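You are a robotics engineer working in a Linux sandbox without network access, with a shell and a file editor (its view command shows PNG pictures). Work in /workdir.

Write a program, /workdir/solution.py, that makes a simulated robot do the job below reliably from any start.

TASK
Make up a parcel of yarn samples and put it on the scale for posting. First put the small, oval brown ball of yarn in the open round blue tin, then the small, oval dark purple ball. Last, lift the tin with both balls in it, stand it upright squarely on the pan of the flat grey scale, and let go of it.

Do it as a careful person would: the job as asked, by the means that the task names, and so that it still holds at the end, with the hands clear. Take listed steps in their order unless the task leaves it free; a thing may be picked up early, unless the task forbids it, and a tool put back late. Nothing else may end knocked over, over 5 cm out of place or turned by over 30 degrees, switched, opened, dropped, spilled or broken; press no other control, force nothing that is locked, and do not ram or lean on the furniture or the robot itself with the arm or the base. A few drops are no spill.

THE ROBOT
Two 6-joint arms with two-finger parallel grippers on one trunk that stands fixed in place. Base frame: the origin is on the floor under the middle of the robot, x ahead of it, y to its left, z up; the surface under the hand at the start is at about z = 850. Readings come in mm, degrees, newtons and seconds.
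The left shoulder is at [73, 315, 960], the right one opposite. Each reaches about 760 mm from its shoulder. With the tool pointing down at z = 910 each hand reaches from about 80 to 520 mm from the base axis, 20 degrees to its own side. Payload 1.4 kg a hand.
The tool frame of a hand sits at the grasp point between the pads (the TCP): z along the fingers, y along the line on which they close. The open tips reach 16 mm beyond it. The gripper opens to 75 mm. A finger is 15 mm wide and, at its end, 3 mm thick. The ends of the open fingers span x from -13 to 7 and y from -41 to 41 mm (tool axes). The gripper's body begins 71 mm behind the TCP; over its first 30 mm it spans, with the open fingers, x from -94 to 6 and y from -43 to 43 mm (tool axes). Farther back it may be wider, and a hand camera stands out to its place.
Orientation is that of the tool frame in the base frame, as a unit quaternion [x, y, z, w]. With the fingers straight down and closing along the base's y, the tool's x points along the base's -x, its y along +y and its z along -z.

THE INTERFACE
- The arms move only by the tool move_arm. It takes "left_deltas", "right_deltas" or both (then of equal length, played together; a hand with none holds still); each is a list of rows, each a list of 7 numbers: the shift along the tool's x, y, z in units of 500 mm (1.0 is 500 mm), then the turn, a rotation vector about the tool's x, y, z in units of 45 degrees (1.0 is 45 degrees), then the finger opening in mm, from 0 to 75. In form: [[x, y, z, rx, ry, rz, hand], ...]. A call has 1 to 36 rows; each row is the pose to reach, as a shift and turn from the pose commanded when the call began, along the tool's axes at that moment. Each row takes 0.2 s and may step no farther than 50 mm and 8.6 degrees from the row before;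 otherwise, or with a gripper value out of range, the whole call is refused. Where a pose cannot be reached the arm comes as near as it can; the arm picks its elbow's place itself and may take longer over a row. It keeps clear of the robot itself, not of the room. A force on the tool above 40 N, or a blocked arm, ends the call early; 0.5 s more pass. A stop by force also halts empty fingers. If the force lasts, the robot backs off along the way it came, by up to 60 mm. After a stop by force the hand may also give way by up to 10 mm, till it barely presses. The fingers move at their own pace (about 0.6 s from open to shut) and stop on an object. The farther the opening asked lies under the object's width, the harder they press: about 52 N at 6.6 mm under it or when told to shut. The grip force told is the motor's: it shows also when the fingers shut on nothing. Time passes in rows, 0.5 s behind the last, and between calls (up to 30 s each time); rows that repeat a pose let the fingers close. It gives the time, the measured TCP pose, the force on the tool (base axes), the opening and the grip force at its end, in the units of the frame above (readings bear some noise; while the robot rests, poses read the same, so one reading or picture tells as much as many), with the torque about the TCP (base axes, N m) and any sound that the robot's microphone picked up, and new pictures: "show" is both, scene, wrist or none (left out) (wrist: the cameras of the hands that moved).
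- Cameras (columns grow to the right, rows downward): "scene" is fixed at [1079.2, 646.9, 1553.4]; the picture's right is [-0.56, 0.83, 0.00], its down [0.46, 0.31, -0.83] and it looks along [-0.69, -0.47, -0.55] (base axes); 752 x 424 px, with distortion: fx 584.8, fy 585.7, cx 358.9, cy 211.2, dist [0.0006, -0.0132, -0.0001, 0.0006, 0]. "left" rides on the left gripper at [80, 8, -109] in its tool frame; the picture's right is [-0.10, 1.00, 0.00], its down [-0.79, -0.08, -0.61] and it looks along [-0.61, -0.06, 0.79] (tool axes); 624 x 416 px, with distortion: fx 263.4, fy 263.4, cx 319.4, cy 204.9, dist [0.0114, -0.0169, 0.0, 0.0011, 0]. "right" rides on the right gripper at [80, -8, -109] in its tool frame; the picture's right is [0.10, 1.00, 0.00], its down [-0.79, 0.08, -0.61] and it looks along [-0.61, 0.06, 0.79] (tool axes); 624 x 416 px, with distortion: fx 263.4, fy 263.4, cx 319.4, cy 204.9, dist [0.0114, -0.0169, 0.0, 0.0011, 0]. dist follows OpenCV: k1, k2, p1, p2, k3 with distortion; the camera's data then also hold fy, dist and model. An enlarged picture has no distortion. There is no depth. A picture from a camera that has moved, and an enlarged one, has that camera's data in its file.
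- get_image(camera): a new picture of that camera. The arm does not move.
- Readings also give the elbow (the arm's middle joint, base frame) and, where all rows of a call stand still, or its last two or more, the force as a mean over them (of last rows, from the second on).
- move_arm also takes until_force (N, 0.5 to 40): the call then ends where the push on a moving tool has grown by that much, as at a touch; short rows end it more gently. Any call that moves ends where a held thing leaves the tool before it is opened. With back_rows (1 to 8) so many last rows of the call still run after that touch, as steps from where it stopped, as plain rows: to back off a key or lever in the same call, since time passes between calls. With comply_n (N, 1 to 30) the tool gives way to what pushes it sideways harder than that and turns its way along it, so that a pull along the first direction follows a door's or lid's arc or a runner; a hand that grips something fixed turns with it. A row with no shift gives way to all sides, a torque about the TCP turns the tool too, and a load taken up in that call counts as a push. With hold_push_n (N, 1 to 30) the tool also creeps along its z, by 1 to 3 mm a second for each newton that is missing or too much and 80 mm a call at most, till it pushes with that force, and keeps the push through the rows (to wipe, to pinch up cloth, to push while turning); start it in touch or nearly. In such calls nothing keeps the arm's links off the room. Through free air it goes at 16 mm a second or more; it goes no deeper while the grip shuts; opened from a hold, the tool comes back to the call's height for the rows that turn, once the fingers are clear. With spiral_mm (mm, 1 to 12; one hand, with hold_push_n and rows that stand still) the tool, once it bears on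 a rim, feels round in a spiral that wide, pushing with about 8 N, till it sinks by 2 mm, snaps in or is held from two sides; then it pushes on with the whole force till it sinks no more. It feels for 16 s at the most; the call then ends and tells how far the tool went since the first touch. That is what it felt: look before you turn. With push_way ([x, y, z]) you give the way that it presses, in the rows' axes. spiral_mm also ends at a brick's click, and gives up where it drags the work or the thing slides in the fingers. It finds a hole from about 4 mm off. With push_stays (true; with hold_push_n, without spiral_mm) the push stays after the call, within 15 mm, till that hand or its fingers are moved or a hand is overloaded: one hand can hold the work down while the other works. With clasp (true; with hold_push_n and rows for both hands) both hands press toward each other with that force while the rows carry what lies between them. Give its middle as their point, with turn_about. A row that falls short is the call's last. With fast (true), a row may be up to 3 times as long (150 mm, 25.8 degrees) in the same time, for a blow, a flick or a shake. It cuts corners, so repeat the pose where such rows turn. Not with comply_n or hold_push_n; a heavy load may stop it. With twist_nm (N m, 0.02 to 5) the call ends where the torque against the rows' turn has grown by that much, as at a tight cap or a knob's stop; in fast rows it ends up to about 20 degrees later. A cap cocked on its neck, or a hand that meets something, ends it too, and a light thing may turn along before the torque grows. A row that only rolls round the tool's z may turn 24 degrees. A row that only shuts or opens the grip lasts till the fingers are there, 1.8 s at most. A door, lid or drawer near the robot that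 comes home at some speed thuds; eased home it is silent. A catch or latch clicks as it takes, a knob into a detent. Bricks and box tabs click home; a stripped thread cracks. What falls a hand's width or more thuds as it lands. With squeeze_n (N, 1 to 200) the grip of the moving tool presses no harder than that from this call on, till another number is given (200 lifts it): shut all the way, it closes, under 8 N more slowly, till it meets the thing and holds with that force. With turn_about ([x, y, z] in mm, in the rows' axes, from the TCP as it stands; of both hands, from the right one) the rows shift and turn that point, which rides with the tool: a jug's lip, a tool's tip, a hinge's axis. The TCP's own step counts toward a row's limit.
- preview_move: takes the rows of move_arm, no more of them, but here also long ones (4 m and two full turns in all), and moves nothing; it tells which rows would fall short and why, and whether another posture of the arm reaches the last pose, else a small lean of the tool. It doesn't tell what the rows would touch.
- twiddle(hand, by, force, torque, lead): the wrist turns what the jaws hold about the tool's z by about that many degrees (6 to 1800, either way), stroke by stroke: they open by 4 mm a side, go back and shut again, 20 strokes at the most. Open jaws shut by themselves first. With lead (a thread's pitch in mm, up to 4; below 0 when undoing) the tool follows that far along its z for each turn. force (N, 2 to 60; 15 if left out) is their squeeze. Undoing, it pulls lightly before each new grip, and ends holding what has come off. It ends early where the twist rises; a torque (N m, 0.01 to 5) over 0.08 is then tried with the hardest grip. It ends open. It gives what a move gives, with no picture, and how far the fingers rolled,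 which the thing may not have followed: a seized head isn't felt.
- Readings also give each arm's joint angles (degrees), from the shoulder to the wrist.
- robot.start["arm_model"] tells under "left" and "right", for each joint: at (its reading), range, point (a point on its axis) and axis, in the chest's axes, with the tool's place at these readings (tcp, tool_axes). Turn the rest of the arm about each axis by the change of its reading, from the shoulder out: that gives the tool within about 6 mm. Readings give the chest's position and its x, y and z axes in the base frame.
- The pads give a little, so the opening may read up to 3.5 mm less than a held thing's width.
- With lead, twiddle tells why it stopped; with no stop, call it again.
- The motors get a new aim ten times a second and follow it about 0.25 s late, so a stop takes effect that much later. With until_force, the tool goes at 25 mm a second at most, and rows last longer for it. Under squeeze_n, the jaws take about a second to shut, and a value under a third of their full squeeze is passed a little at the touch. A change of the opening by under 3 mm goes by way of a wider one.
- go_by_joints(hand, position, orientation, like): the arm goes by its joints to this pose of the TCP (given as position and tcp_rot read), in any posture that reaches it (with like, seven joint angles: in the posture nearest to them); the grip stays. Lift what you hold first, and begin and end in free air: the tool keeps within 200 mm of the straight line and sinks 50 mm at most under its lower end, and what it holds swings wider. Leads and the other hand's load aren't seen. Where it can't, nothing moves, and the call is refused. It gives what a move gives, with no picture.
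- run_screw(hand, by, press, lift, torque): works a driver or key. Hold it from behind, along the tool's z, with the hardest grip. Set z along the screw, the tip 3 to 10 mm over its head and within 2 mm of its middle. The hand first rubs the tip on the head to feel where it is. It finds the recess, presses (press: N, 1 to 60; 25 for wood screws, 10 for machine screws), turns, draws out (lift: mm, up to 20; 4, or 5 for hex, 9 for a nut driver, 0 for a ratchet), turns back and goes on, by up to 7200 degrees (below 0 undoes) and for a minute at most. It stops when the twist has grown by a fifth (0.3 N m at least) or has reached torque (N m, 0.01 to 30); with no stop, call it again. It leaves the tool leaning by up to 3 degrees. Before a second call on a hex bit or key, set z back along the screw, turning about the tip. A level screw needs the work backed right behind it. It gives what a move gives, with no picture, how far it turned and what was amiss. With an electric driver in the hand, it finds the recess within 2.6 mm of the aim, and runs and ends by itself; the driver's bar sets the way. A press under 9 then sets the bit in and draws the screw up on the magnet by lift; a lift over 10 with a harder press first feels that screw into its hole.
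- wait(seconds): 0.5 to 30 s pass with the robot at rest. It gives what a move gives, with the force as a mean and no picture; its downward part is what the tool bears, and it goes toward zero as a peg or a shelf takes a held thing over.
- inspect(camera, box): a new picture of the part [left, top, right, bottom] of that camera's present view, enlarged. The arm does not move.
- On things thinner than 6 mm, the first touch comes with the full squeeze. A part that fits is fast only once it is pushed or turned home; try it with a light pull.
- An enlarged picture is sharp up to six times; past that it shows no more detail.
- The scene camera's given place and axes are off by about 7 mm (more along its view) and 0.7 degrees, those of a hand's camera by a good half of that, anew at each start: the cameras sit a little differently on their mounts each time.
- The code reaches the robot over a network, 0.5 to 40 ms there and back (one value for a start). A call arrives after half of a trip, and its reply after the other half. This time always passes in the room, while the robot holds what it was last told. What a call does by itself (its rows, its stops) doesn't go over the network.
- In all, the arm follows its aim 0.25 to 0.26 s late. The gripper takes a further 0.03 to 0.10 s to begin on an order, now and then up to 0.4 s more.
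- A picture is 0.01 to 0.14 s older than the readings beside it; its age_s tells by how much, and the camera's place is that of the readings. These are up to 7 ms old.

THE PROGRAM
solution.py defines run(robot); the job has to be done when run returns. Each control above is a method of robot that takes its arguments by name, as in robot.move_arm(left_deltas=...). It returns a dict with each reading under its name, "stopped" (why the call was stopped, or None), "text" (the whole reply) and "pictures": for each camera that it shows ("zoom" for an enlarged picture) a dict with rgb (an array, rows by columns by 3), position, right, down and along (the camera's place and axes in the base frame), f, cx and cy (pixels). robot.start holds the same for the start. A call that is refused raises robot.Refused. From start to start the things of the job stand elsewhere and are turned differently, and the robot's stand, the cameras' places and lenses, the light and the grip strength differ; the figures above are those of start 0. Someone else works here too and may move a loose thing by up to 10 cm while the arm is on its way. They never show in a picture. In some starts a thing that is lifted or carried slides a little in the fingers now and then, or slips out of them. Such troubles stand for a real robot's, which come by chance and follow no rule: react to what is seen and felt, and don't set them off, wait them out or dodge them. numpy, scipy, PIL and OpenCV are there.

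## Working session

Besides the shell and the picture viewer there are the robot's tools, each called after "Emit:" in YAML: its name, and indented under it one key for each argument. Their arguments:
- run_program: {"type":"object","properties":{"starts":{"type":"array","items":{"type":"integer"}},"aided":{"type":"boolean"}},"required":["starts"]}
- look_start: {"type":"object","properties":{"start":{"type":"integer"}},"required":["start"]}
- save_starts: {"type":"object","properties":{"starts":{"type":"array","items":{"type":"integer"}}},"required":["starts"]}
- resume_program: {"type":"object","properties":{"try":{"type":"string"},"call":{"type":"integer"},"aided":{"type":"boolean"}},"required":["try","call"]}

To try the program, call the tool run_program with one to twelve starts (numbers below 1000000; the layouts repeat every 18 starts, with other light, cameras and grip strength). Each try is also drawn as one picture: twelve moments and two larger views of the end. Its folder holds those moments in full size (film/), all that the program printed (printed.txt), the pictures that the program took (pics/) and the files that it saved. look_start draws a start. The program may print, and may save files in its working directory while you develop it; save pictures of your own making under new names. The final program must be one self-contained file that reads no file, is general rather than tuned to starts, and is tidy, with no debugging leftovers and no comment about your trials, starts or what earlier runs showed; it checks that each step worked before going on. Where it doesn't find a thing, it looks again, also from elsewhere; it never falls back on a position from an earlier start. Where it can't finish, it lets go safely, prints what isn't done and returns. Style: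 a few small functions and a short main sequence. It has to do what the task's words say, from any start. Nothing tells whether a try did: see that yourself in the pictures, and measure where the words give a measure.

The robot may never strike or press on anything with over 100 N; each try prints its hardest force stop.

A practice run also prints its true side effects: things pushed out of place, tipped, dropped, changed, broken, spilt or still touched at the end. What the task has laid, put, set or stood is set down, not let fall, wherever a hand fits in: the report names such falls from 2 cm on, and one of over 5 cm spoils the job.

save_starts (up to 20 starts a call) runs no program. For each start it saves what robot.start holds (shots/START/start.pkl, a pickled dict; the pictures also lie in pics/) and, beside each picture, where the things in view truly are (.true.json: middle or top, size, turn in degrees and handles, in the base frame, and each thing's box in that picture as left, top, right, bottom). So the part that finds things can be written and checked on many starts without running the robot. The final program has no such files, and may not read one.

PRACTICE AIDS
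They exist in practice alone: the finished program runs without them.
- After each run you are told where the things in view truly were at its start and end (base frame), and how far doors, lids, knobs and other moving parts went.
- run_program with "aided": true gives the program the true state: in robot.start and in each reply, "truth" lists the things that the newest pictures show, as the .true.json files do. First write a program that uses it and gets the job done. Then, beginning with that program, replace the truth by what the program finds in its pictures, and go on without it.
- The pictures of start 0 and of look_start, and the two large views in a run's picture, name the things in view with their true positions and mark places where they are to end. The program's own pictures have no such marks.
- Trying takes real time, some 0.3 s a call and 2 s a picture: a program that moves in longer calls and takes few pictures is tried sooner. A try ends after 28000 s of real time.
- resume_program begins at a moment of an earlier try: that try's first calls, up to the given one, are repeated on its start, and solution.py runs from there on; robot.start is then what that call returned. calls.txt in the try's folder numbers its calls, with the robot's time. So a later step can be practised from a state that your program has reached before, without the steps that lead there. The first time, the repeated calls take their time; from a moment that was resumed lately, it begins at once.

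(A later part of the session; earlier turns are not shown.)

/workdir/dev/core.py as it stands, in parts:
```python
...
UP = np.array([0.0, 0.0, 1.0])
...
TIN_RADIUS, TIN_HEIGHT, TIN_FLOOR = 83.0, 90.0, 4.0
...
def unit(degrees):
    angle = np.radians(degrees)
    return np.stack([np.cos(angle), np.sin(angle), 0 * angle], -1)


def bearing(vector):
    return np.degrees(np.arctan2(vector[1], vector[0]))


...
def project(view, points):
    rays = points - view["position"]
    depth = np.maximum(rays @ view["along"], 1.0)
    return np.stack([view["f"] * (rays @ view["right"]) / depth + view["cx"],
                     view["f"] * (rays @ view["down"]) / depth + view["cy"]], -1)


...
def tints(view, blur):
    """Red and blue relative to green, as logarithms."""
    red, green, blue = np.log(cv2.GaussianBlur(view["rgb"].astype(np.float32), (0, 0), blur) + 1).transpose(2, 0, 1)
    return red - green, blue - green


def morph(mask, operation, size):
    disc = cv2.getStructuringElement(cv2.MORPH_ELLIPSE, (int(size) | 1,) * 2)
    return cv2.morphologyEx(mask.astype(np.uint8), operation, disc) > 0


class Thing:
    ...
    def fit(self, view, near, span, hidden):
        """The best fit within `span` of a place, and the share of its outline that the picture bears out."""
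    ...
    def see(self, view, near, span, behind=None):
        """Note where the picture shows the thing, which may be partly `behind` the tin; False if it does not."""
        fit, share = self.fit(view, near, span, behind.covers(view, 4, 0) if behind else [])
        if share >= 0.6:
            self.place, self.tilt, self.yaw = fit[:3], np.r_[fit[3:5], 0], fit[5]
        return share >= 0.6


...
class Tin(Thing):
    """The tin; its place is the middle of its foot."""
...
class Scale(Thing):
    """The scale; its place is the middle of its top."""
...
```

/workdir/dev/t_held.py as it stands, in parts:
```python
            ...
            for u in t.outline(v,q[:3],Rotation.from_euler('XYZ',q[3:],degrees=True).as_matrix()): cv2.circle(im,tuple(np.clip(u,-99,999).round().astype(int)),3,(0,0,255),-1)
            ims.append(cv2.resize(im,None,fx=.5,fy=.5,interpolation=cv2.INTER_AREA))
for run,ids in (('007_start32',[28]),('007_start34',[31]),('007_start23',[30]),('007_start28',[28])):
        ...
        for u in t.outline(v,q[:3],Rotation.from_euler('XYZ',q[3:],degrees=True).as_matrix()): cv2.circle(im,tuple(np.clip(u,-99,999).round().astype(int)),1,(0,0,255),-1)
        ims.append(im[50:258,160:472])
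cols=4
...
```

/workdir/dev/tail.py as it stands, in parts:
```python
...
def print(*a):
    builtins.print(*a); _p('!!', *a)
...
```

```bash
cd /workdir; cat runs/007_start32/full.txt | tail -120
```

```text
236-237 r [449,-163,937] hd 56 tilt 25 err [1,-1,3] F [2,0,-2] w 4.5
      TRUTH sample tin [527,-198,939] -> [526,-199,931] -113.0 6
237-238 r [449,-163,930] hd 56 tilt 25 err [0,-1,3] F [0,-1,-3] w 4.5
      TRUTH walnut yarn ball [559,-171,911] -> [559,-178,891] -117.0 90
      TRUTH sample tin [526,-199,931] -> [529,-201,913] -114.0 0
      TRUTH damson yarn ball [533,-204,911] -> [532,-213,891] 69.0 90
   grip 50 50.5 [462,-162,936]
239-241 r [449,-163,994] hd 56 tilt 25 err [2,-2,1] F [0,-1,-2] w 50.5
241-242 r [451,-165,1010] hd 57 tilt 26 err [0,0,6] F [-3,-1,-3] w 50.5
242-245 r [404,-230,1010] hd 11 tilt 25 err [1,5,-2] F [3,0,1] w 50.5
   see#37 right tin near [517,-208,864] 90 -> [541,-209,855] [0.4,2.7,0.0] 0.8 OK ERR[12,-8,-13]
245-246 r [386,-230,1010] hd 12 tilt 25 err [0,-1,1] F [4,1,3] w 50.5
   see#38 right scale near [499,-206,864] 90 -> [499,-207,864] [0.2,-0.3,-5.7] 0.85 OK ERR[9,-7,-4]
246-250 r [474,-163,1010] hd 56 tilt 25 err [-1,-4,3] F [-5,-1,-3] w 50.5
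250-251 r [474,-163,985] hd 56 tilt 25 err [1,-1,4] F [0,0,2] w 50.5
251-253 r [474,-163,925] hd 56 tilt 25 err [1,1,-2] F [1,-1,2] w 50.5
      TRUTH sample tin [529,-201,913] -> [550,-192,920] -103.0 6
   grip 0 5.2 [471,-160,922]
      TRUTH sample tin [550,-192,920] -> [537,-196,935] -103.0 3
      TRUTH sample tin [537,-196,935] -> [545,-195,941] -103.0 5
      TRUTH sample tin [545,-195,941] -> [546,-196,949] -103.0 6
      TRUTH sample tin [546,-196,949] -> [552,-195,960] -103.0 7
254-259 r [474,-163,959] hd 56 tilt 25 err [0,0,2] F [0,0,-6] w 5.2
      TRUTH sample tin [552,-195,960] -> [529,-197,959] -103.0 6
259-260 r [449,-164,959] hd 56 tilt 25 err [2,-1,1] F [5,0,-2] w 5.2
      TRUTH sample tin [529,-197,959] -> [529,-197,944] -103.0 7
260-262 r [449,-164,942] hd 56 tilt 25 err [2,-1,2] F [5,0,-3] w 5.2
      TRUTH sample tin [529,-197,944] -> [527,-197,933] -102.0 6
262-263 r [449,-164,934] hd 56 tilt 25 err [-1,-1,-1] F [4,0,-3] w 5.2
      TRUTH sample tin [527,-197,933] -> [530,-196,933] -102.0 7
263-264 r [449,-164,924] hd 56 tilt 25 err [2,0,8] F [0,-1,-3] w 5.2
      TRUTH walnut yarn ball [554,-155,912] -> [556,-156,891] -109.0 90
      TRUTH sample tin [530,-196,933] -> [534,-197,913] -103.0 0
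      TRUTH damson yarn ball [545,-199,913] -> [547,-200,891] 95.0 90
   grip 50 49.6 [464,-160,936]
265-267 r [449,-164,994] hd 56 tilt 25 err [2,-1,8] F [-3,-1,-2] w 49.6
267-270 r [404,-231,1010] hd 11 tilt 25 err [1,4,-2] F [4,1,1] w 49.6
   see#40 right tin near [517,-209,864] 90 -> [547,-205,854] [0.2,2.9,0.0] 0.82 OK ERR[13,-8,-14]
270-271 r [386,-231,1010] hd 12 tilt 25 err [3,0,2] F [7,2,2] w 49.6
   see#41 right scale near [499,-207,864] 90 -> [498,-207,863] [0.2,0.4,-6.1] 0.95 OK ERR[8,-7,-5]
271-275 r [480,-160,1010] hd 56 tilt 25 err [-3,-4,2] F [-5,-2,-3] w 49.6
275-276 r [480,-160,984] hd 56 tilt 25 err [0,-1,4] F [-1,-1,1] w 49.6
276-278 r [480,-160,924] hd 56 tilt 25 err [0,1,1] F [1,0,2] w 49.6
      TRUTH sample tin [534,-197,913] -> [555,-190,918] -93.0 4
   grip 0 3.0 [478,-155,924]
      TRUTH sample tin [555,-190,918] -> [541,-196,924] -93.0 4
      TRUTH sample tin [541,-196,924] -> [547,-196,936] -94.0 3
      TRUTH sample tin [547,-196,936] -> [552,-195,948] -94.0 4
279-283 r [480,-160,958] hd 56 tilt 25 err [-3,0,-4] F [-2,-1,-6] w 3.0
      TRUTH sample tin [552,-195,948] -> [526,-202,951] -94.0 4
283-284 r [449,-164,958] hd 56 tilt 25 err [2,-3,-1] F [6,1,-2] w 3.0
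      TRUTH sample tin [526,-202,951] -> [525,-200,936] -94.0 5
284-286 r [449,-164,941] hd 56 tilt 25 err [0,-1,0] F [-2,-1,-6] w 3.0
      TRUTH sample tin [525,-200,936] -> [525,-199,931] -93.0 5
286-287 r [449,-164,931] hd 56 tilt 25 err [0,0,5] F [3,0,-3] w 3.0
      TRUTH sample tin [525,-199,931] -> [525,-199,926] -94.0 5
287-288 r [449,-164,926] hd 56 tilt 25 err [0,0,4] F [1,0,-2] w 3.0
      TRUTH walnut yarn ball [541,-155,903] -> [543,-158,891] -100.0 90
      TRUTH sample tin [525,-199,926] -> [528,-201,913] -94.0 0
      TRUTH damson yarn ball [540,-200,905] -> [543,-207,892] 108.0 90
   grip 50 49.7 [461,-161,936]
289-291 r [449,-164,993] hd 56 tilt 25 err [5,0,5] F [-2,-1,-2] w 49.7
291-294 r [403,-232,1010] hd 11 tilt 25 err [3,4,0] F [5,2,2] w 49.7
   see#43 right tin near [516,-209,863] 90 -> [540,-209,855] [0.1,2.4,0.0] 0.88 OK ERR[12,-8,-13]
294-295 r [386,-231,1010] hd 12 tilt 25 err [0,-2,1] F [3,0,2] w 49.7
   see#44 right scale near [498,-207,863] 90 -> [500,-206,864] [0.2,-1.1,-5.7] 0.91 OK ERR[10,-6,-4]
295-298 r [473,-163,1010] hd 56 tilt 25 err [-4,-4,0] F [-5,-1,-3] w 49.7
298-300 r [473,-163,985] hd 56 tilt 25 err [1,1,4] F [0,-1,1] w 49.7
300-302 r [473,-163,925] hd 56 tilt 25 err [1,1,1] F [0,-1,2] w 49.7
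      TRUTH sample tin [528,-201,913] -> [549,-194,919] -84.0 4
   grip 0 5.2 [472,-160,925]
      TRUTH sample tin [549,-194,919] -> [535,-200,929] -84.0 5
      TRUTH sample tin [535,-200,929] -> [543,-199,934] -84.0 5
      TRUTH sample tin [543,-199,934] -> [546,-199,947] -84.0 5
      TRUTH sample tin [546,-199,947] -> [550,-197,955] -84.0 5
303-308 r [473,-163,959] hd 56 tilt 25 err [0,0,2] F [8,1,-3] w 5.2
      TRUTH sample tin [550,-197,955] -> [529,-199,953] -83.0 5
308-309 r [451,-163,959] hd 56 tilt 25 err [1,-1,0] F [6,0,-3] w 5.2
      TRUTH sample tin [529,-199,953] -> [529,-197,940] -83.0 6
309-310 r [451,-163,942] hd 56 tilt 25 err [1,0,3] F [2,1,-3] w 5.2
      TRUTH sample tin [529,-197,940] -> [528,-198,935] -83.0 6
310-311 r [451,-163,935] hd 56 tilt 25 err [0,0,5] F [2,0,-2] w 5.2
      TRUTH sample tin [528,-198,935] -> [527,-198,929] -83.0 6
311-313 r [451,-163,930] hd 56 tilt 25 err [0,-1,4] F [0,0,-2] w 5.2
      TRUTH walnut yarn ball [537,-158,905] -> [538,-160,891] -92.0 90
      TRUTH sample tin [527,-198,929] -> [530,-200,913] -84.0 0
      TRUTH damson yarn ball [547,-211,909] -> [550,-215,892] 118.0 90
   grip 50 49.5 [464,-162,940]
314-316 r [451,-163,994] hd 56 tilt 25 err [4,0,-1] F [-2,0,-2] w 49.5
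316-317 r [455,-164,1010] hd 57 tilt 25 err [0,-1,4] F [-3,-1,-3] w 49.5
317-320 r [405,-231,1010] hd 11 tilt 25 err [0,5,1] F [5,2,3] w 49.5
   see#46 right tin near [518,-208,864] 90 -> [542,-208,854] [0.5,2.7,0.0] 0.85 OK ERR[12,-8,-14]
320-321 r [388,-230,1010] hd 12 tilt 25 err [0,-1,0] F [3,1,1] w 49.5
   see#47 right scale near [500,-206,864] 90 -> [500,-208,863] [0.3,-0.2,-6.0] 0.89 OK ERR[10,-8,-5]
321-324 r [475,-163,1010] hd 56 tilt 25 err [0,-6,3] F [-6,-1,-3] w 49.5
324-326 r [475,-163,984] hd 56 tilt 25 err [-1,-1,2] F [1,1,2] w 49.5
326-328 r [475,-163,924] hd 56 tilt 25 err [1,2,2] F [0,-1,2] w 49.5
      TRUTH sample tin [530,-200,913] -> [552,-189,921] -70.0 6
   grip 0 3.8 [474,-158,924]
      TRUTH sample tin [552,-189,921] -> [538,-195,932] -70.0 4
      TRUTH sample tin [538,-195,932] -> [545,-194,937] -70.0 5
      TRUTH sample tin [545,-194,937] -> [548,-194,947] -70.0 6
      TRUTH sample tin [548,-194,947] -> [552,-193,954] -71.0 7
329-334 r [475,-163,958] hd 56 tilt 25 err [0,0,0] F [2,0,-6] w 3.8
      TRUTH sample tin [552,-193,954] -> [529,-198,956] -70.0 7
334-335 r [450,-165,958] hd 56 tilt 25 err [1,-1,2] F [10,2,-2] w 3.8
      TRUTH sample tin [529,-198,956] -> [530,-196,949] -70.0 7
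335-336 r [450,-165,941] hd 56 tilt 25 err [2,0,9] F [2,0,-2] w 3.8
      TRUTH sample tin [530,-196,949] -> [528,-196,939] -70.0 7
336-338 r [450,-165,940] hd 56 tilt 25 err [0,0,1] F [1,0,-2] w 3.8
      TRUTH sample tin [528,-196,939] -> [530,-196,927] -70.0 6
338-339 r [450,-165,932] hd 56 tilt 25 err [1,0,-1] F [0,0,-4] w 3.8
      TRUTH walnut yarn ball [522,-147,902] -> [524,-148,892] -78.0 90
      TRUTH sample tin [530,-196,927] -> [533,-198,913] -70.0 0
      TRUTH damson yarn ball [553,-188,907] -> [555,-190,892] 139.0 90
   grip 50 50.4 [467,-161,936]
340-342 r [450,-165,993] hd 56 tilt 25 err [1,-2,-1] F [0,0,-2] w 50.4
!! Not done: stand the tin squarely on the scale
342-343 r [452,-166,1010] hd 56 tilt 25 err [-1,0,5] F [-4,-1,-4] w 50.4
343-349 r [203,-505,1010] hd -55 tilt 20 err [0,4,1] F [-1,3,-2] w 50.4
```

```bash
cd /workdir && sed -i 's/ims.append(cv2.resize(im,None,fx=.5,fy=.5,interpolation=cv2.INTER_AREA))/ims.append(cv2.resize(im,(312,208),interpolation=cv2.INTER_AREA))/; s/ims.append(im\[50:258,160:472\])/ims.append(cv2.resize(im[50:258,160:472],(312,208)))/' dev/t_held.py && python3 dev/t_held.py
```

```text
start21 29 in-hand [-8.9 -4.   4.1] [-3.3 -0.8] 0.97 vs truth [-12.3 -10.2  -7.2] nominal vs truth [ -3.4  -6.1 -11.3] 4 6.2
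start23 29 in-hand [-2.6  2.7  5.8] [-0.  -0.1] 1.0 vs truth [ 9.6  2.4 11.2] nominal vs truth [12.1 -0.3  5.4] 0 3.3
start27 30 in-hand [ 1.1 -1.4  1.1] [-0.9  0.1] 0.96 vs truth [-0.6 -3.3 -3.6] nominal vs truth [-1.7 -1.9 -4.7] 2 3.3
start27 33 in-hand [ 3.1 -0.6  1.4] [-0.4 -0.3] 0.93 vs truth [-3.  -3.  -1.1] nominal vs truth [-6.2 -2.4 -2.5] 1 2.7
start28 27 in-hand [ 3.8 -5.7  8.8] [-0.1 -0.1] 1.0 vs truth [12.2 -8.4 -0.6] nominal vs truth [ 8.4 -2.7 -9.4] 1 6.5
start28 30 in-hand [-1.4 -4.7  9.3] [ 0.3 -0.6] 0.98 vs truth [ 9.4 -8.9 -0.2] nominal vs truth [10.8 -4.2 -9.5] 1 7.6
start28 33 in-hand [ 3.8 -5.   5.8] [0.4 0.2] 1.0 vs truth [10.6 -9.  -2.7] nominal vs truth [ 6.7 -4.1 -8.5] 1 6.9
start32 27 in-hand [9.8 2.6 5.1] [-2.   0.7] 0.96 vs truth [-9.3  8.   0.6] nominal vs truth [-19.2   5.4  -4.5] 3 2.8
start32 30 in-hand [10.6  1.5 15.6] [-2.7  1.6] 0.98 vs truth [-6.   2.7 -5. ] nominal vs truth [-16.5   1.2 -20.6] 4 5.1
start32 33 in-hand [15.7  1.1 15.8] [-3.4  0.2] 0.92 vs truth [-2.4  3.3 -6.8] nominal vs truth [-18.1   2.2 -22.6] 6 4.2
start34 30 in-hand [-10.3  -4.8   9.5] [-3.3 -0.1] 0.95 vs truth [-12.4  -6.4  -0.8] nominal vs truth [ -2.1  -1.6 -10.3] 5 5.8
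```

View /workdir/dev/a.png

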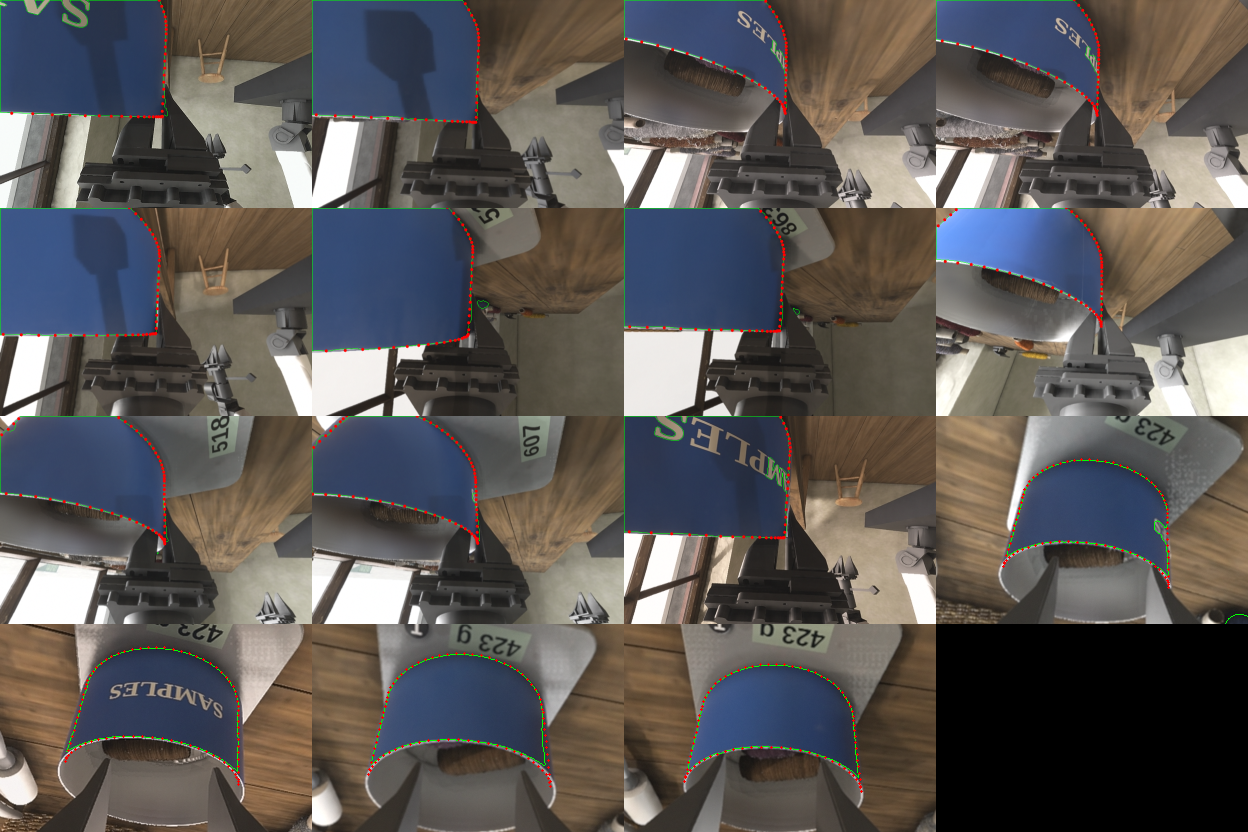

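```bash
cd /workdir && grep -h "right tin near\|right scale near" runs/007*/full.txt | cut -c1-150 | head -70; python3 - <<'E'
import sys,pickle; sys.path.insert(0,'dev')
from core import *
ims=[]
for run,i in (('007_start32',28),('007_start32',26),('007_start34',31),('007_start23',30)):
    e=pickle.load(open('runs/'+run+'/log2.pkl','rb'))[i]; v=e['view']; im=v['rgb'][:,:,::-1].copy(); print(e['tag'],im.shape,v['f'])
    ims.append(cv2.resize(im,(624,416)))
cv2.imwrite('dev/a.png',np.vstack([np.hstack(ims[:2]),np.hstack(ims[2:])]))
E
```

```text
   see#26 right scale near [641,-260,868] 90 -> [624,-248,855] [0.5,3.4,0.8] 1.0 OK ERR[-16,2,-13]
   see#27 right scale near [641,-260,868] 90 -> [633,-249,861] [-0.2,0.0,0.7] 1.0 OK ERR[-7,1,-7]
   see#28 right tin near [514,61,843] 90 -> [507,47,845] [0.3,0.3,-0.0] 0.89 OK ERR[-2,-11,-5]
   see#30 right tin near [651,-249,861] 90 -> [645,-255,855] [-0.6,1.7,0.0] 0.89 OK ERR[-3,-3,-13]
   see#31 right scale near [633,-249,861] 90 -> [634,-253,860] [0.7,0.8,1.0] 0.9 OK ERR[-6,-3,-8]
   see#26 right scale near [569,-252,868] 90 -> [545,-245,876] [0.7,-2.6,0.6] 1.0 OK ERR[5,5,8]
   see#27 right scale near [569,-252,868] 90 -> [539,-247,871] [-0.3,0.0,0.6] 1.0 OK ERR[-1,3,3]
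   see#28 right tin near [538,36,856] 90 -> [543,52,854] [-0.1,-0.3,0.0] 0.83 OK ERR[0,10,4]
   see#30 right tin near [557,-247,871] 90 -> [554,-249,863] [-0.7,1.8,0.0] 0.79 OK ERR[5,2,-5]
   see#31 right scale near [539,-247,871] 90 -> [539,-247,872] [-0.0,-0.2,0.5] 1.0 OK ERR[-1,3,4]
   see#26 right scale near [501,-305,868] 90 -> [487,-303,863] [-0.1,0.8,-0.5] 1.0 OK ERR[-3,-3,-5]
   see#27 right scale near [501,-305,868] 90 -> [489,-303,864] [-0.0,0.0,-0.5] 1.0 OK ERR[-1,-3,-4]
   see#28 right tin near [496,-61,855] 90 -> [501,-67,848] [0.6,-0.4,-0.0] 0.89 OK ERR[2,-3,-2]
   see#29 right scale near [489,-303,864] 90 -> [488,-305,864] [-0.0,0.1,-0.8] 1.0 OK ERR[-2,-5,-4]
   see#31 right tin near [501,-67,848] 90 -> [483,-65,849] [0.6,-0.3,0.0] 0.87 OK ERR[3,-6,-1]
   see#32 right scale near [488,-305,864] 90 -> [488,-305,864] [0.3,0.1,-0.7] 0.97 OK ERR[-2,-5,-4]
   see#34 right tin near [506,-305,864] 90 -> [514,-306,856] [-0.2,1.9,0.0] 0.83 OK ERR[3,-6,-12]
   see#35 right scale near [488,-305,864] 90 -> [490,-305,864] [0.6,-0.1,-0.6] 0.94 OK ERR[0,-5,-4]
   see#24 right scale near [629,-258,868] 90 -> [644,-249,867] [0.3,-1.8,2.2] 0.97 OK ERR[4,1,-1]
   see#25 right scale near [629,-258,868] 90 -> [639,-250,862] [0.1,0.0,2.3] 0.95 OK ERR[-1,0,-6]
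   see#26 right tin near [497,-2,853] 90 -> [503,2,841] [-0.4,1.0,-0.0] 0.88 OK ERR[4,5,-9]
   see#28 right tin near [657,-249,862] 90 -> [668,-248,860] [-0.3,0.6,-0.0] 0.89 OK ERR[4,-1,-8]
   see#29 right scale near [639,-250,862] 90 -> [639,-250,862] [-0.8,0.9,1.9] 1.0 OK ERR[-1,0,-6]
   see#31 right tin near [657,-250,862] 90 -> [651,-256,861] [-0.5,0.4,-0.0] 0.89 OK ERR[5,-2,-7]
   see#32 right scale near [639,-250,862] 90 -> [640,-251,863] [-1.0,-0.1,1.7] 1.0 OK ERR[0,-1,-5]
   see#34 right tin near [658,-250,863] 90 -> [660,-257,860] [-0.4,0.5,0.0] 0.9 OK ERR[4,-2,-8]
   see#35 right scale near [640,-251,863] 90 -> [640,-251,863] [-0.1,0.0,2.3] 1.0 OK ERR[0,-1,-5]
   see#24 right scale near [506,-205,868] 90 -> [496,-198,866] [2.6,0.2,-5.6] 1.0 OK ERR[6,2,-2]
   see#25 right scale near [506,-205,868] 90 -> [497,-204,865] [0.1,-0.0,-5.5] 1.0 OK ERR[7,-4,-3]
   see#26 right tin near [420,98,841] 90 -> [422,96,848] [0.1,0.1,0.0] 0.88 OK ERR[5,-2,-2]
   see#28 right tin near [515,-206,865] 90 -> [539,-202,856] [-0.0,2.3,0.0] 0.87 OK ERR[12,-8,-12]
   see#29 right scale near [497,-204,865] 90 -> [499,-209,862] [-0.3,0.7,-6.4] 0.87 OK ERR[9,-9,-6]
   see#31 right tin near [517,-211,862] 90 -> [541,-207,855] [0.2,2.4,0.0] 0.87 OK ERR[12,-8,-13]
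   see#32 right scale near [499,-209,862] 90 -> [498,-206,861] [0.1,2.3,-5.9] 0.89 OK ERR[8,-6,-7]
   see#34 right tin near [516,-208,861] 90 -> [543,-202,855] [0.1,2.6,-0.0] 0.86 OK ERR[13,-7,-13]
   see#35 right scale near [498,-206,861] 90 -> [499,-206,864] [0.0,-0.1,-5.8] 0.92 OK ERR[9,-6,-4]
   see#37 right tin near [517,-208,864] 90 -> [541,-209,855] [0.4,2.7,0.0] 0.8 OK ERR[12,-8,-13]
   see#38 right scale near [499,-206,864] 90 -> [499,-207,864] [0.2,-0.3,-5.7] 0.85 OK ERR[9,-7,-4]
   see#40 right tin near [517,-209,864] 90 -> [547,-205,854] [0.2,2.9,0.0] 0.82 OK ERR[13,-8,-14]
   see#41 right scale near [499,-207,864] 90 -> [498,-207,863] [0.2,0.4,-6.1] 0.95 OK ERR[8,-7,-5]
   see#43 right tin near [516,-209,863] 90 -> [540,-209,855] [0.1,2.4,0.0] 0.88 OK ERR[12,-8,-13]
   see#44 right scale near [498,-207,863] 90 -> [500,-206,864] [0.2,-1.1,-5.7] 0.91 OK ERR[10,-6,-4]
   see#46 right tin near [518,-208,864] 90 -> [542,-208,854] [0.5,2.7,0.0] 0.85 OK ERR[12,-8,-14]
   see#47 right scale near [500,-206,864] 90 -> [500,-208,863] [0.3,-0.2,-6.0] 0.89 OK ERR[10,-8,-5]
   see#27 right scale near [652,-242,868] 90 -> [630,-241,864] [3.5,2.2,-0.7] 1.0 OK ERR[-10,9,-4]
   see#28 right scale near [652,-242,868] 90 -> [636,-250,867] [0.2,-0.1,-0.6] 1.0 OK ERR[-4,0,-1]
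   see#29 right tin near [501,-40,852] 90 -> [503,-35,845] [0.4,0.5,0.0] 0.75 OK ERR[-2,-4,-5]
   see#31 right tin near [654,-250,867] 90 -> [662,-253,852] [-0.4,3.1,-0.0] 0.88 OK ERR[4,-2,-16]
   see#32 right scale near [636,-250,867] 90 -> [636,-251,867] [-0.3,-0.1,-0.8] 0.9 OK ERR[-4,-1,-1]
tin90 (414, 624, 3) 281.5
tin90 (414, 624, 3) 293.9
tin90 (414, 624, 3) 282.4
tin90 (414, 624, 3) 284.9
```

View /workdir/dev/a.png

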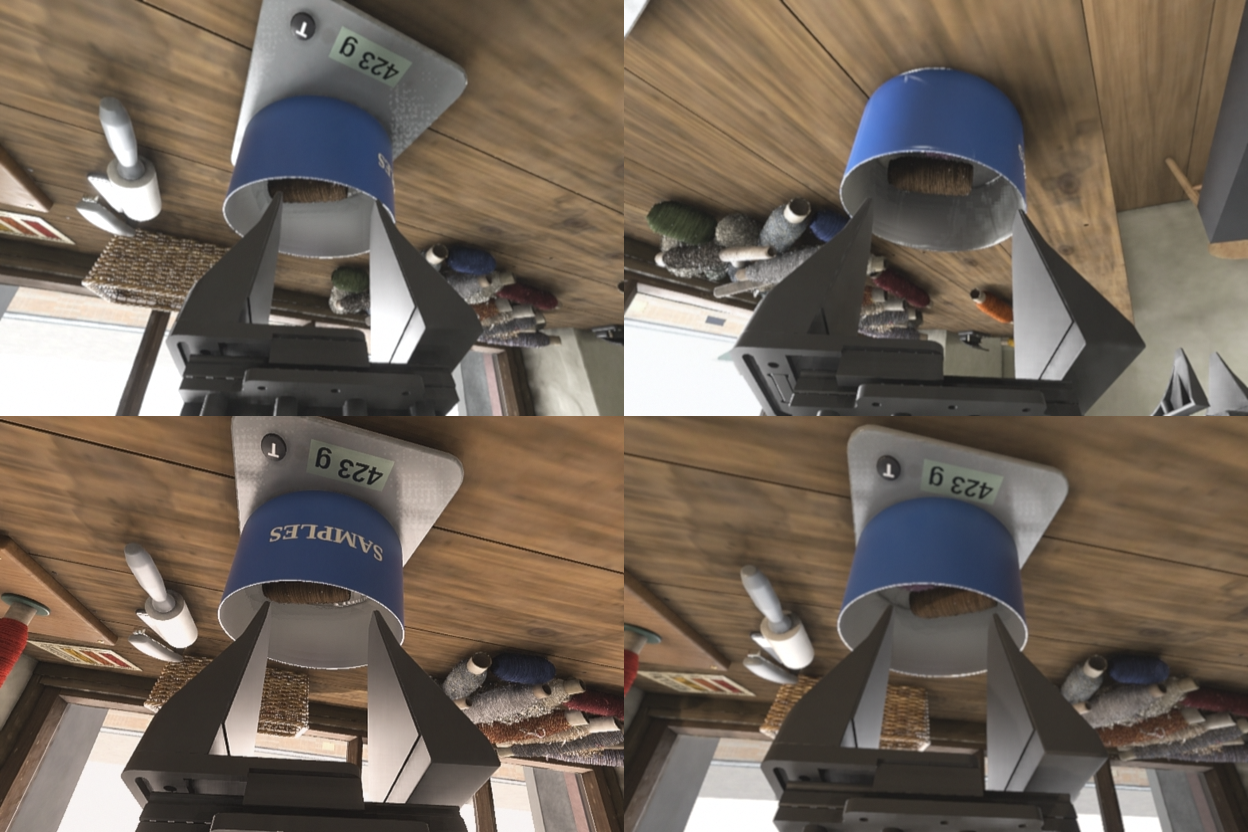

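```bash
cd /workdir && cat > dev/t_onscale.py <<'E'
import sys,pickle,glob,re; sys.path.insert(0,'dev')
from core import *
import core
np.set_printoptions(suppress=True,precision=1,linewidth=200)
class Short(Tin):
    cut=3
    def outline(self, view, place, turn):
        eye = (view["position"] - place) @ turn
        spread = np.degrees(np.arccos(min(0.9, TIN_RADIUS / np.hypot(*eye[:2]))))
        foot = TIN_RADIUS * unit(bearing(eye) + np.linspace(-spread, spread, 30))
        sides = foot[[0, -1], None] + np.linspace(5, TIN_HEIGHT - 5, 12)[:, None] * UP
        return project(view, np.vstack([foot+self.cut*UP, foot + TIN_HEIGHT * UP, *sides]) @ turn.T + place)
for run in sorted(glob.glob('runs/00[67]*')):
    log=pickle.load(open(run+'/log2.pkl','rb')); n=0
    for i,e in enumerate(log):
        T=e['truth'].get('sample tin'); S=e['truth'].get('yarn scale')
        if e['cam']=='right' and e['tag']=='tin90' and T['centre'][2]>910 and n<2:
            n+=1
            v=e['view']; q=e['fits'][0]['pose']; t=Tin(); t.place=q[:3]
            s=Scale(); 
            if not s.see(v,np.array(S['centre'])+9*UP,40,t): print('no scale'); continue
            true=np.array(T['centre'])-45*UP-np.array(S['centre'])-9*UP
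            out=[q[:3]-s.place-true]
            t.slack=np.array([20,20,.01,.01,.01,.01]); q2,sh=t.fit(v,np.r_[q[:2],s.place[2]],14,[]); out.append(q2[:3]-s.place-true)
            t.slack=np.array([20,20,10,.01,.01,.01]); q3,sh3=t.fit(v,q[:3],14,[]); out.append(q3[:3]-s.place-true)
            u=Short(); q4,sh4=u.fit(v,q[:3],14,[]); out.append(q4[:3]-s.place-true)
            print(run[5:],i,'free',out[0],'fixed',out[1],round(sh,2),'upright',out[2],round(sh3,2),'short',out[3],q4[3:5],round(sh4,2))
E
python3 dev/t_onscale.py
```

```text
no scale
006_start27 33 free [ 4.2 -0.7 -7.5] fixed [ 1.4  0.5 -0. ] 0.79 upright [ 1.6  0.4 -0.3] 0.79 short [  3.1  -0.7 -12.2] [-0.5  4.6] 0.9
006_start27 34 free [-20.2  -1.6  -8.2] fixed [-22.6  -0.3   0. ] 0.76 upright [-24.1  -0.1   2.1] 0.75 short [-21.3  -1.4 -12.2] [-0.7  4.4] 0.89
no scale
007_start23 30 free [ 6.   0.  -8.3] fixed [ 2.3  1.1 -0. ] 0.71 upright [ 3.2  1.1 -1. ] 0.73 short [  6.3  -0.2 -16. ] [-1.1  4.4] 0.87
007_start27 34 free [ 4.2 -0.9 -7.4] fixed [ 1.2  0.2 -0. ] 0.77 upright [ 2.3  0.  -1.4] 0.8 short [  3.8  -1.  -13.3] [-0.5  4.2] 0.88
007_start28 28 free [ 4.   0.4 -2.6] fixed [ 2.9  0.7 -0. ] 0.89 upright [ 3.7  0.6 -1. ] 0.89 short [ 3.3  0.2 -7. ] [-0.7  2.4] 0.92
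007_start28 31 free [ 4.5 -0.6 -2.2] fixed [ 3.8 -0.2 -0. ] 0.88 upright [ 4.3 -0.2 -0.8] 0.89 short [ 3.6 -0.6 -5.9] [-0.5  2. ] 0.92
007_start32 28 free [-6.6 -0.4 -6.4] fixed [-8.3 -0.7 -0. ] 0.85 upright [-7.8 -0.6 -0.7] 0.87 short [-8.1 -0.4 -9.9] [-0.2  4.1] 0.89
007_start32 31 free [-9.5 -3.4 -9.8] fixed [-14.   -4.9  -0. ] 0.71 upright [-10.9  -3.8  -4. ] 0.82 short [-10.7  -3.5 -14.1] [-0.   4.5] 0.89
007_start34 31 free [  7.4  -0.2 -14.7] fixed [-0.1 -0.2 -0. ] 0.6 upright [ 4.   0.3 -4.5] 0.8 short [  6.   -0.1 -18.4] [-0.4  5. ] 0.89
```

```bash
cd /workdir && cat > dev/t_thr.py <<'E'
import sys,pickle,glob,re; sys.path.insert(0,'dev')
from core import *
from multiprocessing import Pool
np.set_printoptions(suppress=True,precision=1,linewidth=200)
class T2(Tin):
    def __init__(s,t): s.t=t
    def mask(self, view, scale):
        red, blue = tints(view, 0.8)
        return ndimage.binary_fill_holes(morph(blue - red > self.t, cv2.MORPH_CLOSE, 5))
def job(run):
    log=pickle.load(open(run+'/log2.pkl','rb')); out=[]; seen={}
    for i,e in enumerate(log):
        T=e['truth'].get('sample tin')
        if e['tag'].startswith('tin') and e['fits'][0]['share']>.6:
            key=(e['cam'],T['centre'][2]>910)
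            seen[key]=seen.get(key,0)+1
            if seen[key]>1: continue
            v=e['view']; f=e['fits'][0]; s=''
            for t in (.16,.3,.45):
                q,sh=T2(t).fit(v,f['pose'][:3],14,[]); s+=f" | {q[:3]-np.array(T['centre'])+45*UP} {q[3:5]} {sh:.2f}"
            out.append(f"{key} {run[5:]} {i}"+s)
    return out
for l in sorted(sum(Pool(8).map(job,sorted(glob.glob('runs/007*'))),[])): print(l)
E
nproc; python3 dev/t_thr.py
```

```text
2
('left', False) 007_start21 1 | [ 1.8  3.8 -9.2] [0.6 1.1] 0.81 | [ 2.8  3.  -8.6] [0.2 0.2] 0.69 | [  3.2  -3.  -10.7] [-2.8  1.2] 0.42
('left', False) 007_start23 3 | [  4.1 -10.3  12. ] [-1.9 -3.7] 0.87 | [  5.3 -11.4  10.9] [-2.3 -4. ] 0.79 | [ 10.1 -13.4   2.8] [-2.2 -3.4] 0.60
('left', False) 007_start27 5 | [-5.8 -8.6  7.4] [-3.9  0.6] 0.88 | [-4.9 -9.7  7.6] [-4.5  0.2] 0.79 | [ -2.6 -11.    4.6] [-4.3 -0.1] 0.61
('left', False) 007_start28 1 | [ 1.6 -0.6  6.6] [-0.3 -1.7] 0.92 | [ 3.2 -1.6  4.8] [-0.6 -1.9] 0.89 | [ 4.6 -2.5  4.4] [-0.9 -2.4] 0.73
('left', False) 007_start32 1 | [ 1.9 -3.6 -0.3] [-1.  -0.9] 0.77 | [ 3.5 -5.1 -2.6] [-1.3 -1. ] 0.73 | [  6.6 -13.9 -12.4] [-3.5  1. ] 0.45
('left', False) 007_start34 1 | [-5.1 -5.7 -2.5] [1.1 0. ] 0.87 | [-2.4 -7.3 -7.1] [1.2 0.4] 0.86 | [-1.8 -8.  -4.5] [ 0.4 -1. ] 0.67
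('right', False) 007_start21 28 | [ -2.1 -11.1  -5.2] [0.3 0.3] 0.89 | [ -0.4 -10.2  -7.4] [0.3 0.1] 0.83 | [ 0.9 -9.2 -8.8] [0.5 0. ] 0.65
('right', False) 007_start23 28 | [-0.3  9.8  4.3] [-0.1 -0.2] 0.83 | [ 3.  11.7  0.2] [ 0.  -0.3] 0.79 | [ 11.1  15.3 -11.9] [-1.5 -0.2] 0.74
('right', False) 007_start27 28 | [ 2.6 -2.6 -2.4] [ 0.7 -0.1] 0.89 | [ 4.6 -2.  -4.2] [ 0.6 -0.6] 0.80 | [ 8.5 -0.4 -8.8] [ 0.6 -0.6] 0.68
('right', False) 007_start28 26 | [ 4.2  4.9 -9.7] [-0.5  1.1] 0.88 | [  7.1   6.2 -12.9] [-0.4  0.9] 0.82 | [ 15.3   8.9 -24.2] [-1.6  1.2] 0.75
('right', False) 007_start32 26 | [ 5.  -1.7 -1.3] [0.1 0.1] 0.88 | [ 4.9 -0.8  0.5] [ 1.3 -0.5] 0.82 | [ 12.3   3.6 -12.9] [-0.1  0.1] 0.74
('right', False) 007_start34 29 | [-1.6 -4.2 -4.9] [0.4 0.6] 0.75 | [ 1.  -2.5 -9.4] [0.2 0.9] 0.67 | [  0.6   7.8 -13.2] [2.4 1.8] 0.42
('right', True) 007_start21 30 | [ -3.2  -2.7 -14. ] [-0.6  1.8] 0.89 | [  0.5  -2.7 -19.2] [-0.7  2.3] 0.74 | [ 13.8  -7.1 -39.1] [-2.3  5.3] 0.57
('right', True) 007_start23 30 | [ 5.5  2.  -5.5] [-0.7  1.9] 0.80 | [ 8.4  2.7 -7.4] [-0.4  1.3] 0.68 | [ 13.    4.1 -14.5] [0.1 2.2] 0.60
('right', True) 007_start27 34 | [  3.5  -5.7 -12.1] [-0.2  2. ] 0.83 | [  7.8  -5.3 -17.2] [0.1 2.3] 0.71 | [ 14.7  -4.  -27.6] [0.6 3.8] 0.54
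('right', True) 007_start28 28 | [ 4.3 -1.2 -8.2] [-0.3  0.7] 0.89 | [  8.   -1.5 -12. ] [-0.5  0.7] 0.83 | [ 17.7  -3.6 -25.6] [-1.2  2.5] 0.76
('right', True) 007_start32 28 | [ 12.5  -7.8 -12.6] [-0.1  2.4] 0.87 | [ 18.7  -5.6 -21.1] [0.3 3.5] 0.83 | [ 28.7  -2.6 -37.3] [0.  6.3] 0.75
('right', True) 007_start34 31 | [  4.3  -2.1 -16.4] [-0.2  3.4] 0.89 | [ 13.5  -2.8 -31.7] [-1.1  6.2] 0.83 | [ 13.1   4.4 -27.7] [1.6 4.7] 0.49
('scene', False) 007_start21 0 | [ -1.6 -14.3   3.8] [-0.  -0.7] 0.90 | [ -3.5 -18.7  -2.7] [-0.8 -0.3] 0.82 | [ -4.8 -20.   -3.9] [-1.1  0.6] 0.63
('scene', False) 007_start23 2 | [21.4 -9.6 -3.1] [ 0.3 -2.3] 0.92 | [ 18.4 -13.9  -9.3] [-0.3 -2. ] 0.87 | [ 17.  -14.6  -9.3] [-0.9 -1.1] 0.70
('scene', False) 007_start27 4 | [13.8 -3.2  7.3] [ 0.4 -1.2] 0.89 | [15.9  7.  -0.9] [ 1. -1.] 0.89 | [16.2 11.  -2.2] [ 2.1 -0.7] 0.77
('scene', False) 007_start28 0 | [ -3.8 -10.6  -8. ] [-0.9 -1.6] 0.64 | [ -4.3 -11.3  -5. ] [-2.1 -2. ] 0.56 | [ -7.7 -10.4  -3.8] [-2.1 -1. ] 0.31
('scene', False) 007_start32 0 | [15.3 -4.8 -7.2] [-0.6 -1.1] 0.94 | [ 10.4  -1.9 -12.3] [-0.1 -0.7] 0.90 | [  5.    1.  -17.5] [ 0.1 -0. ] 0.89
('scene', False) 007_start34 0 | [ 2.1  1.3 -8.2] [ 0.2 -0.1] 0.92 | [ -2.4  -0.5 -12.3] [0.1 0.6] 0.89 | [ -9.7  -3.6 -20.8] [-0.   0.7] 0.88
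```

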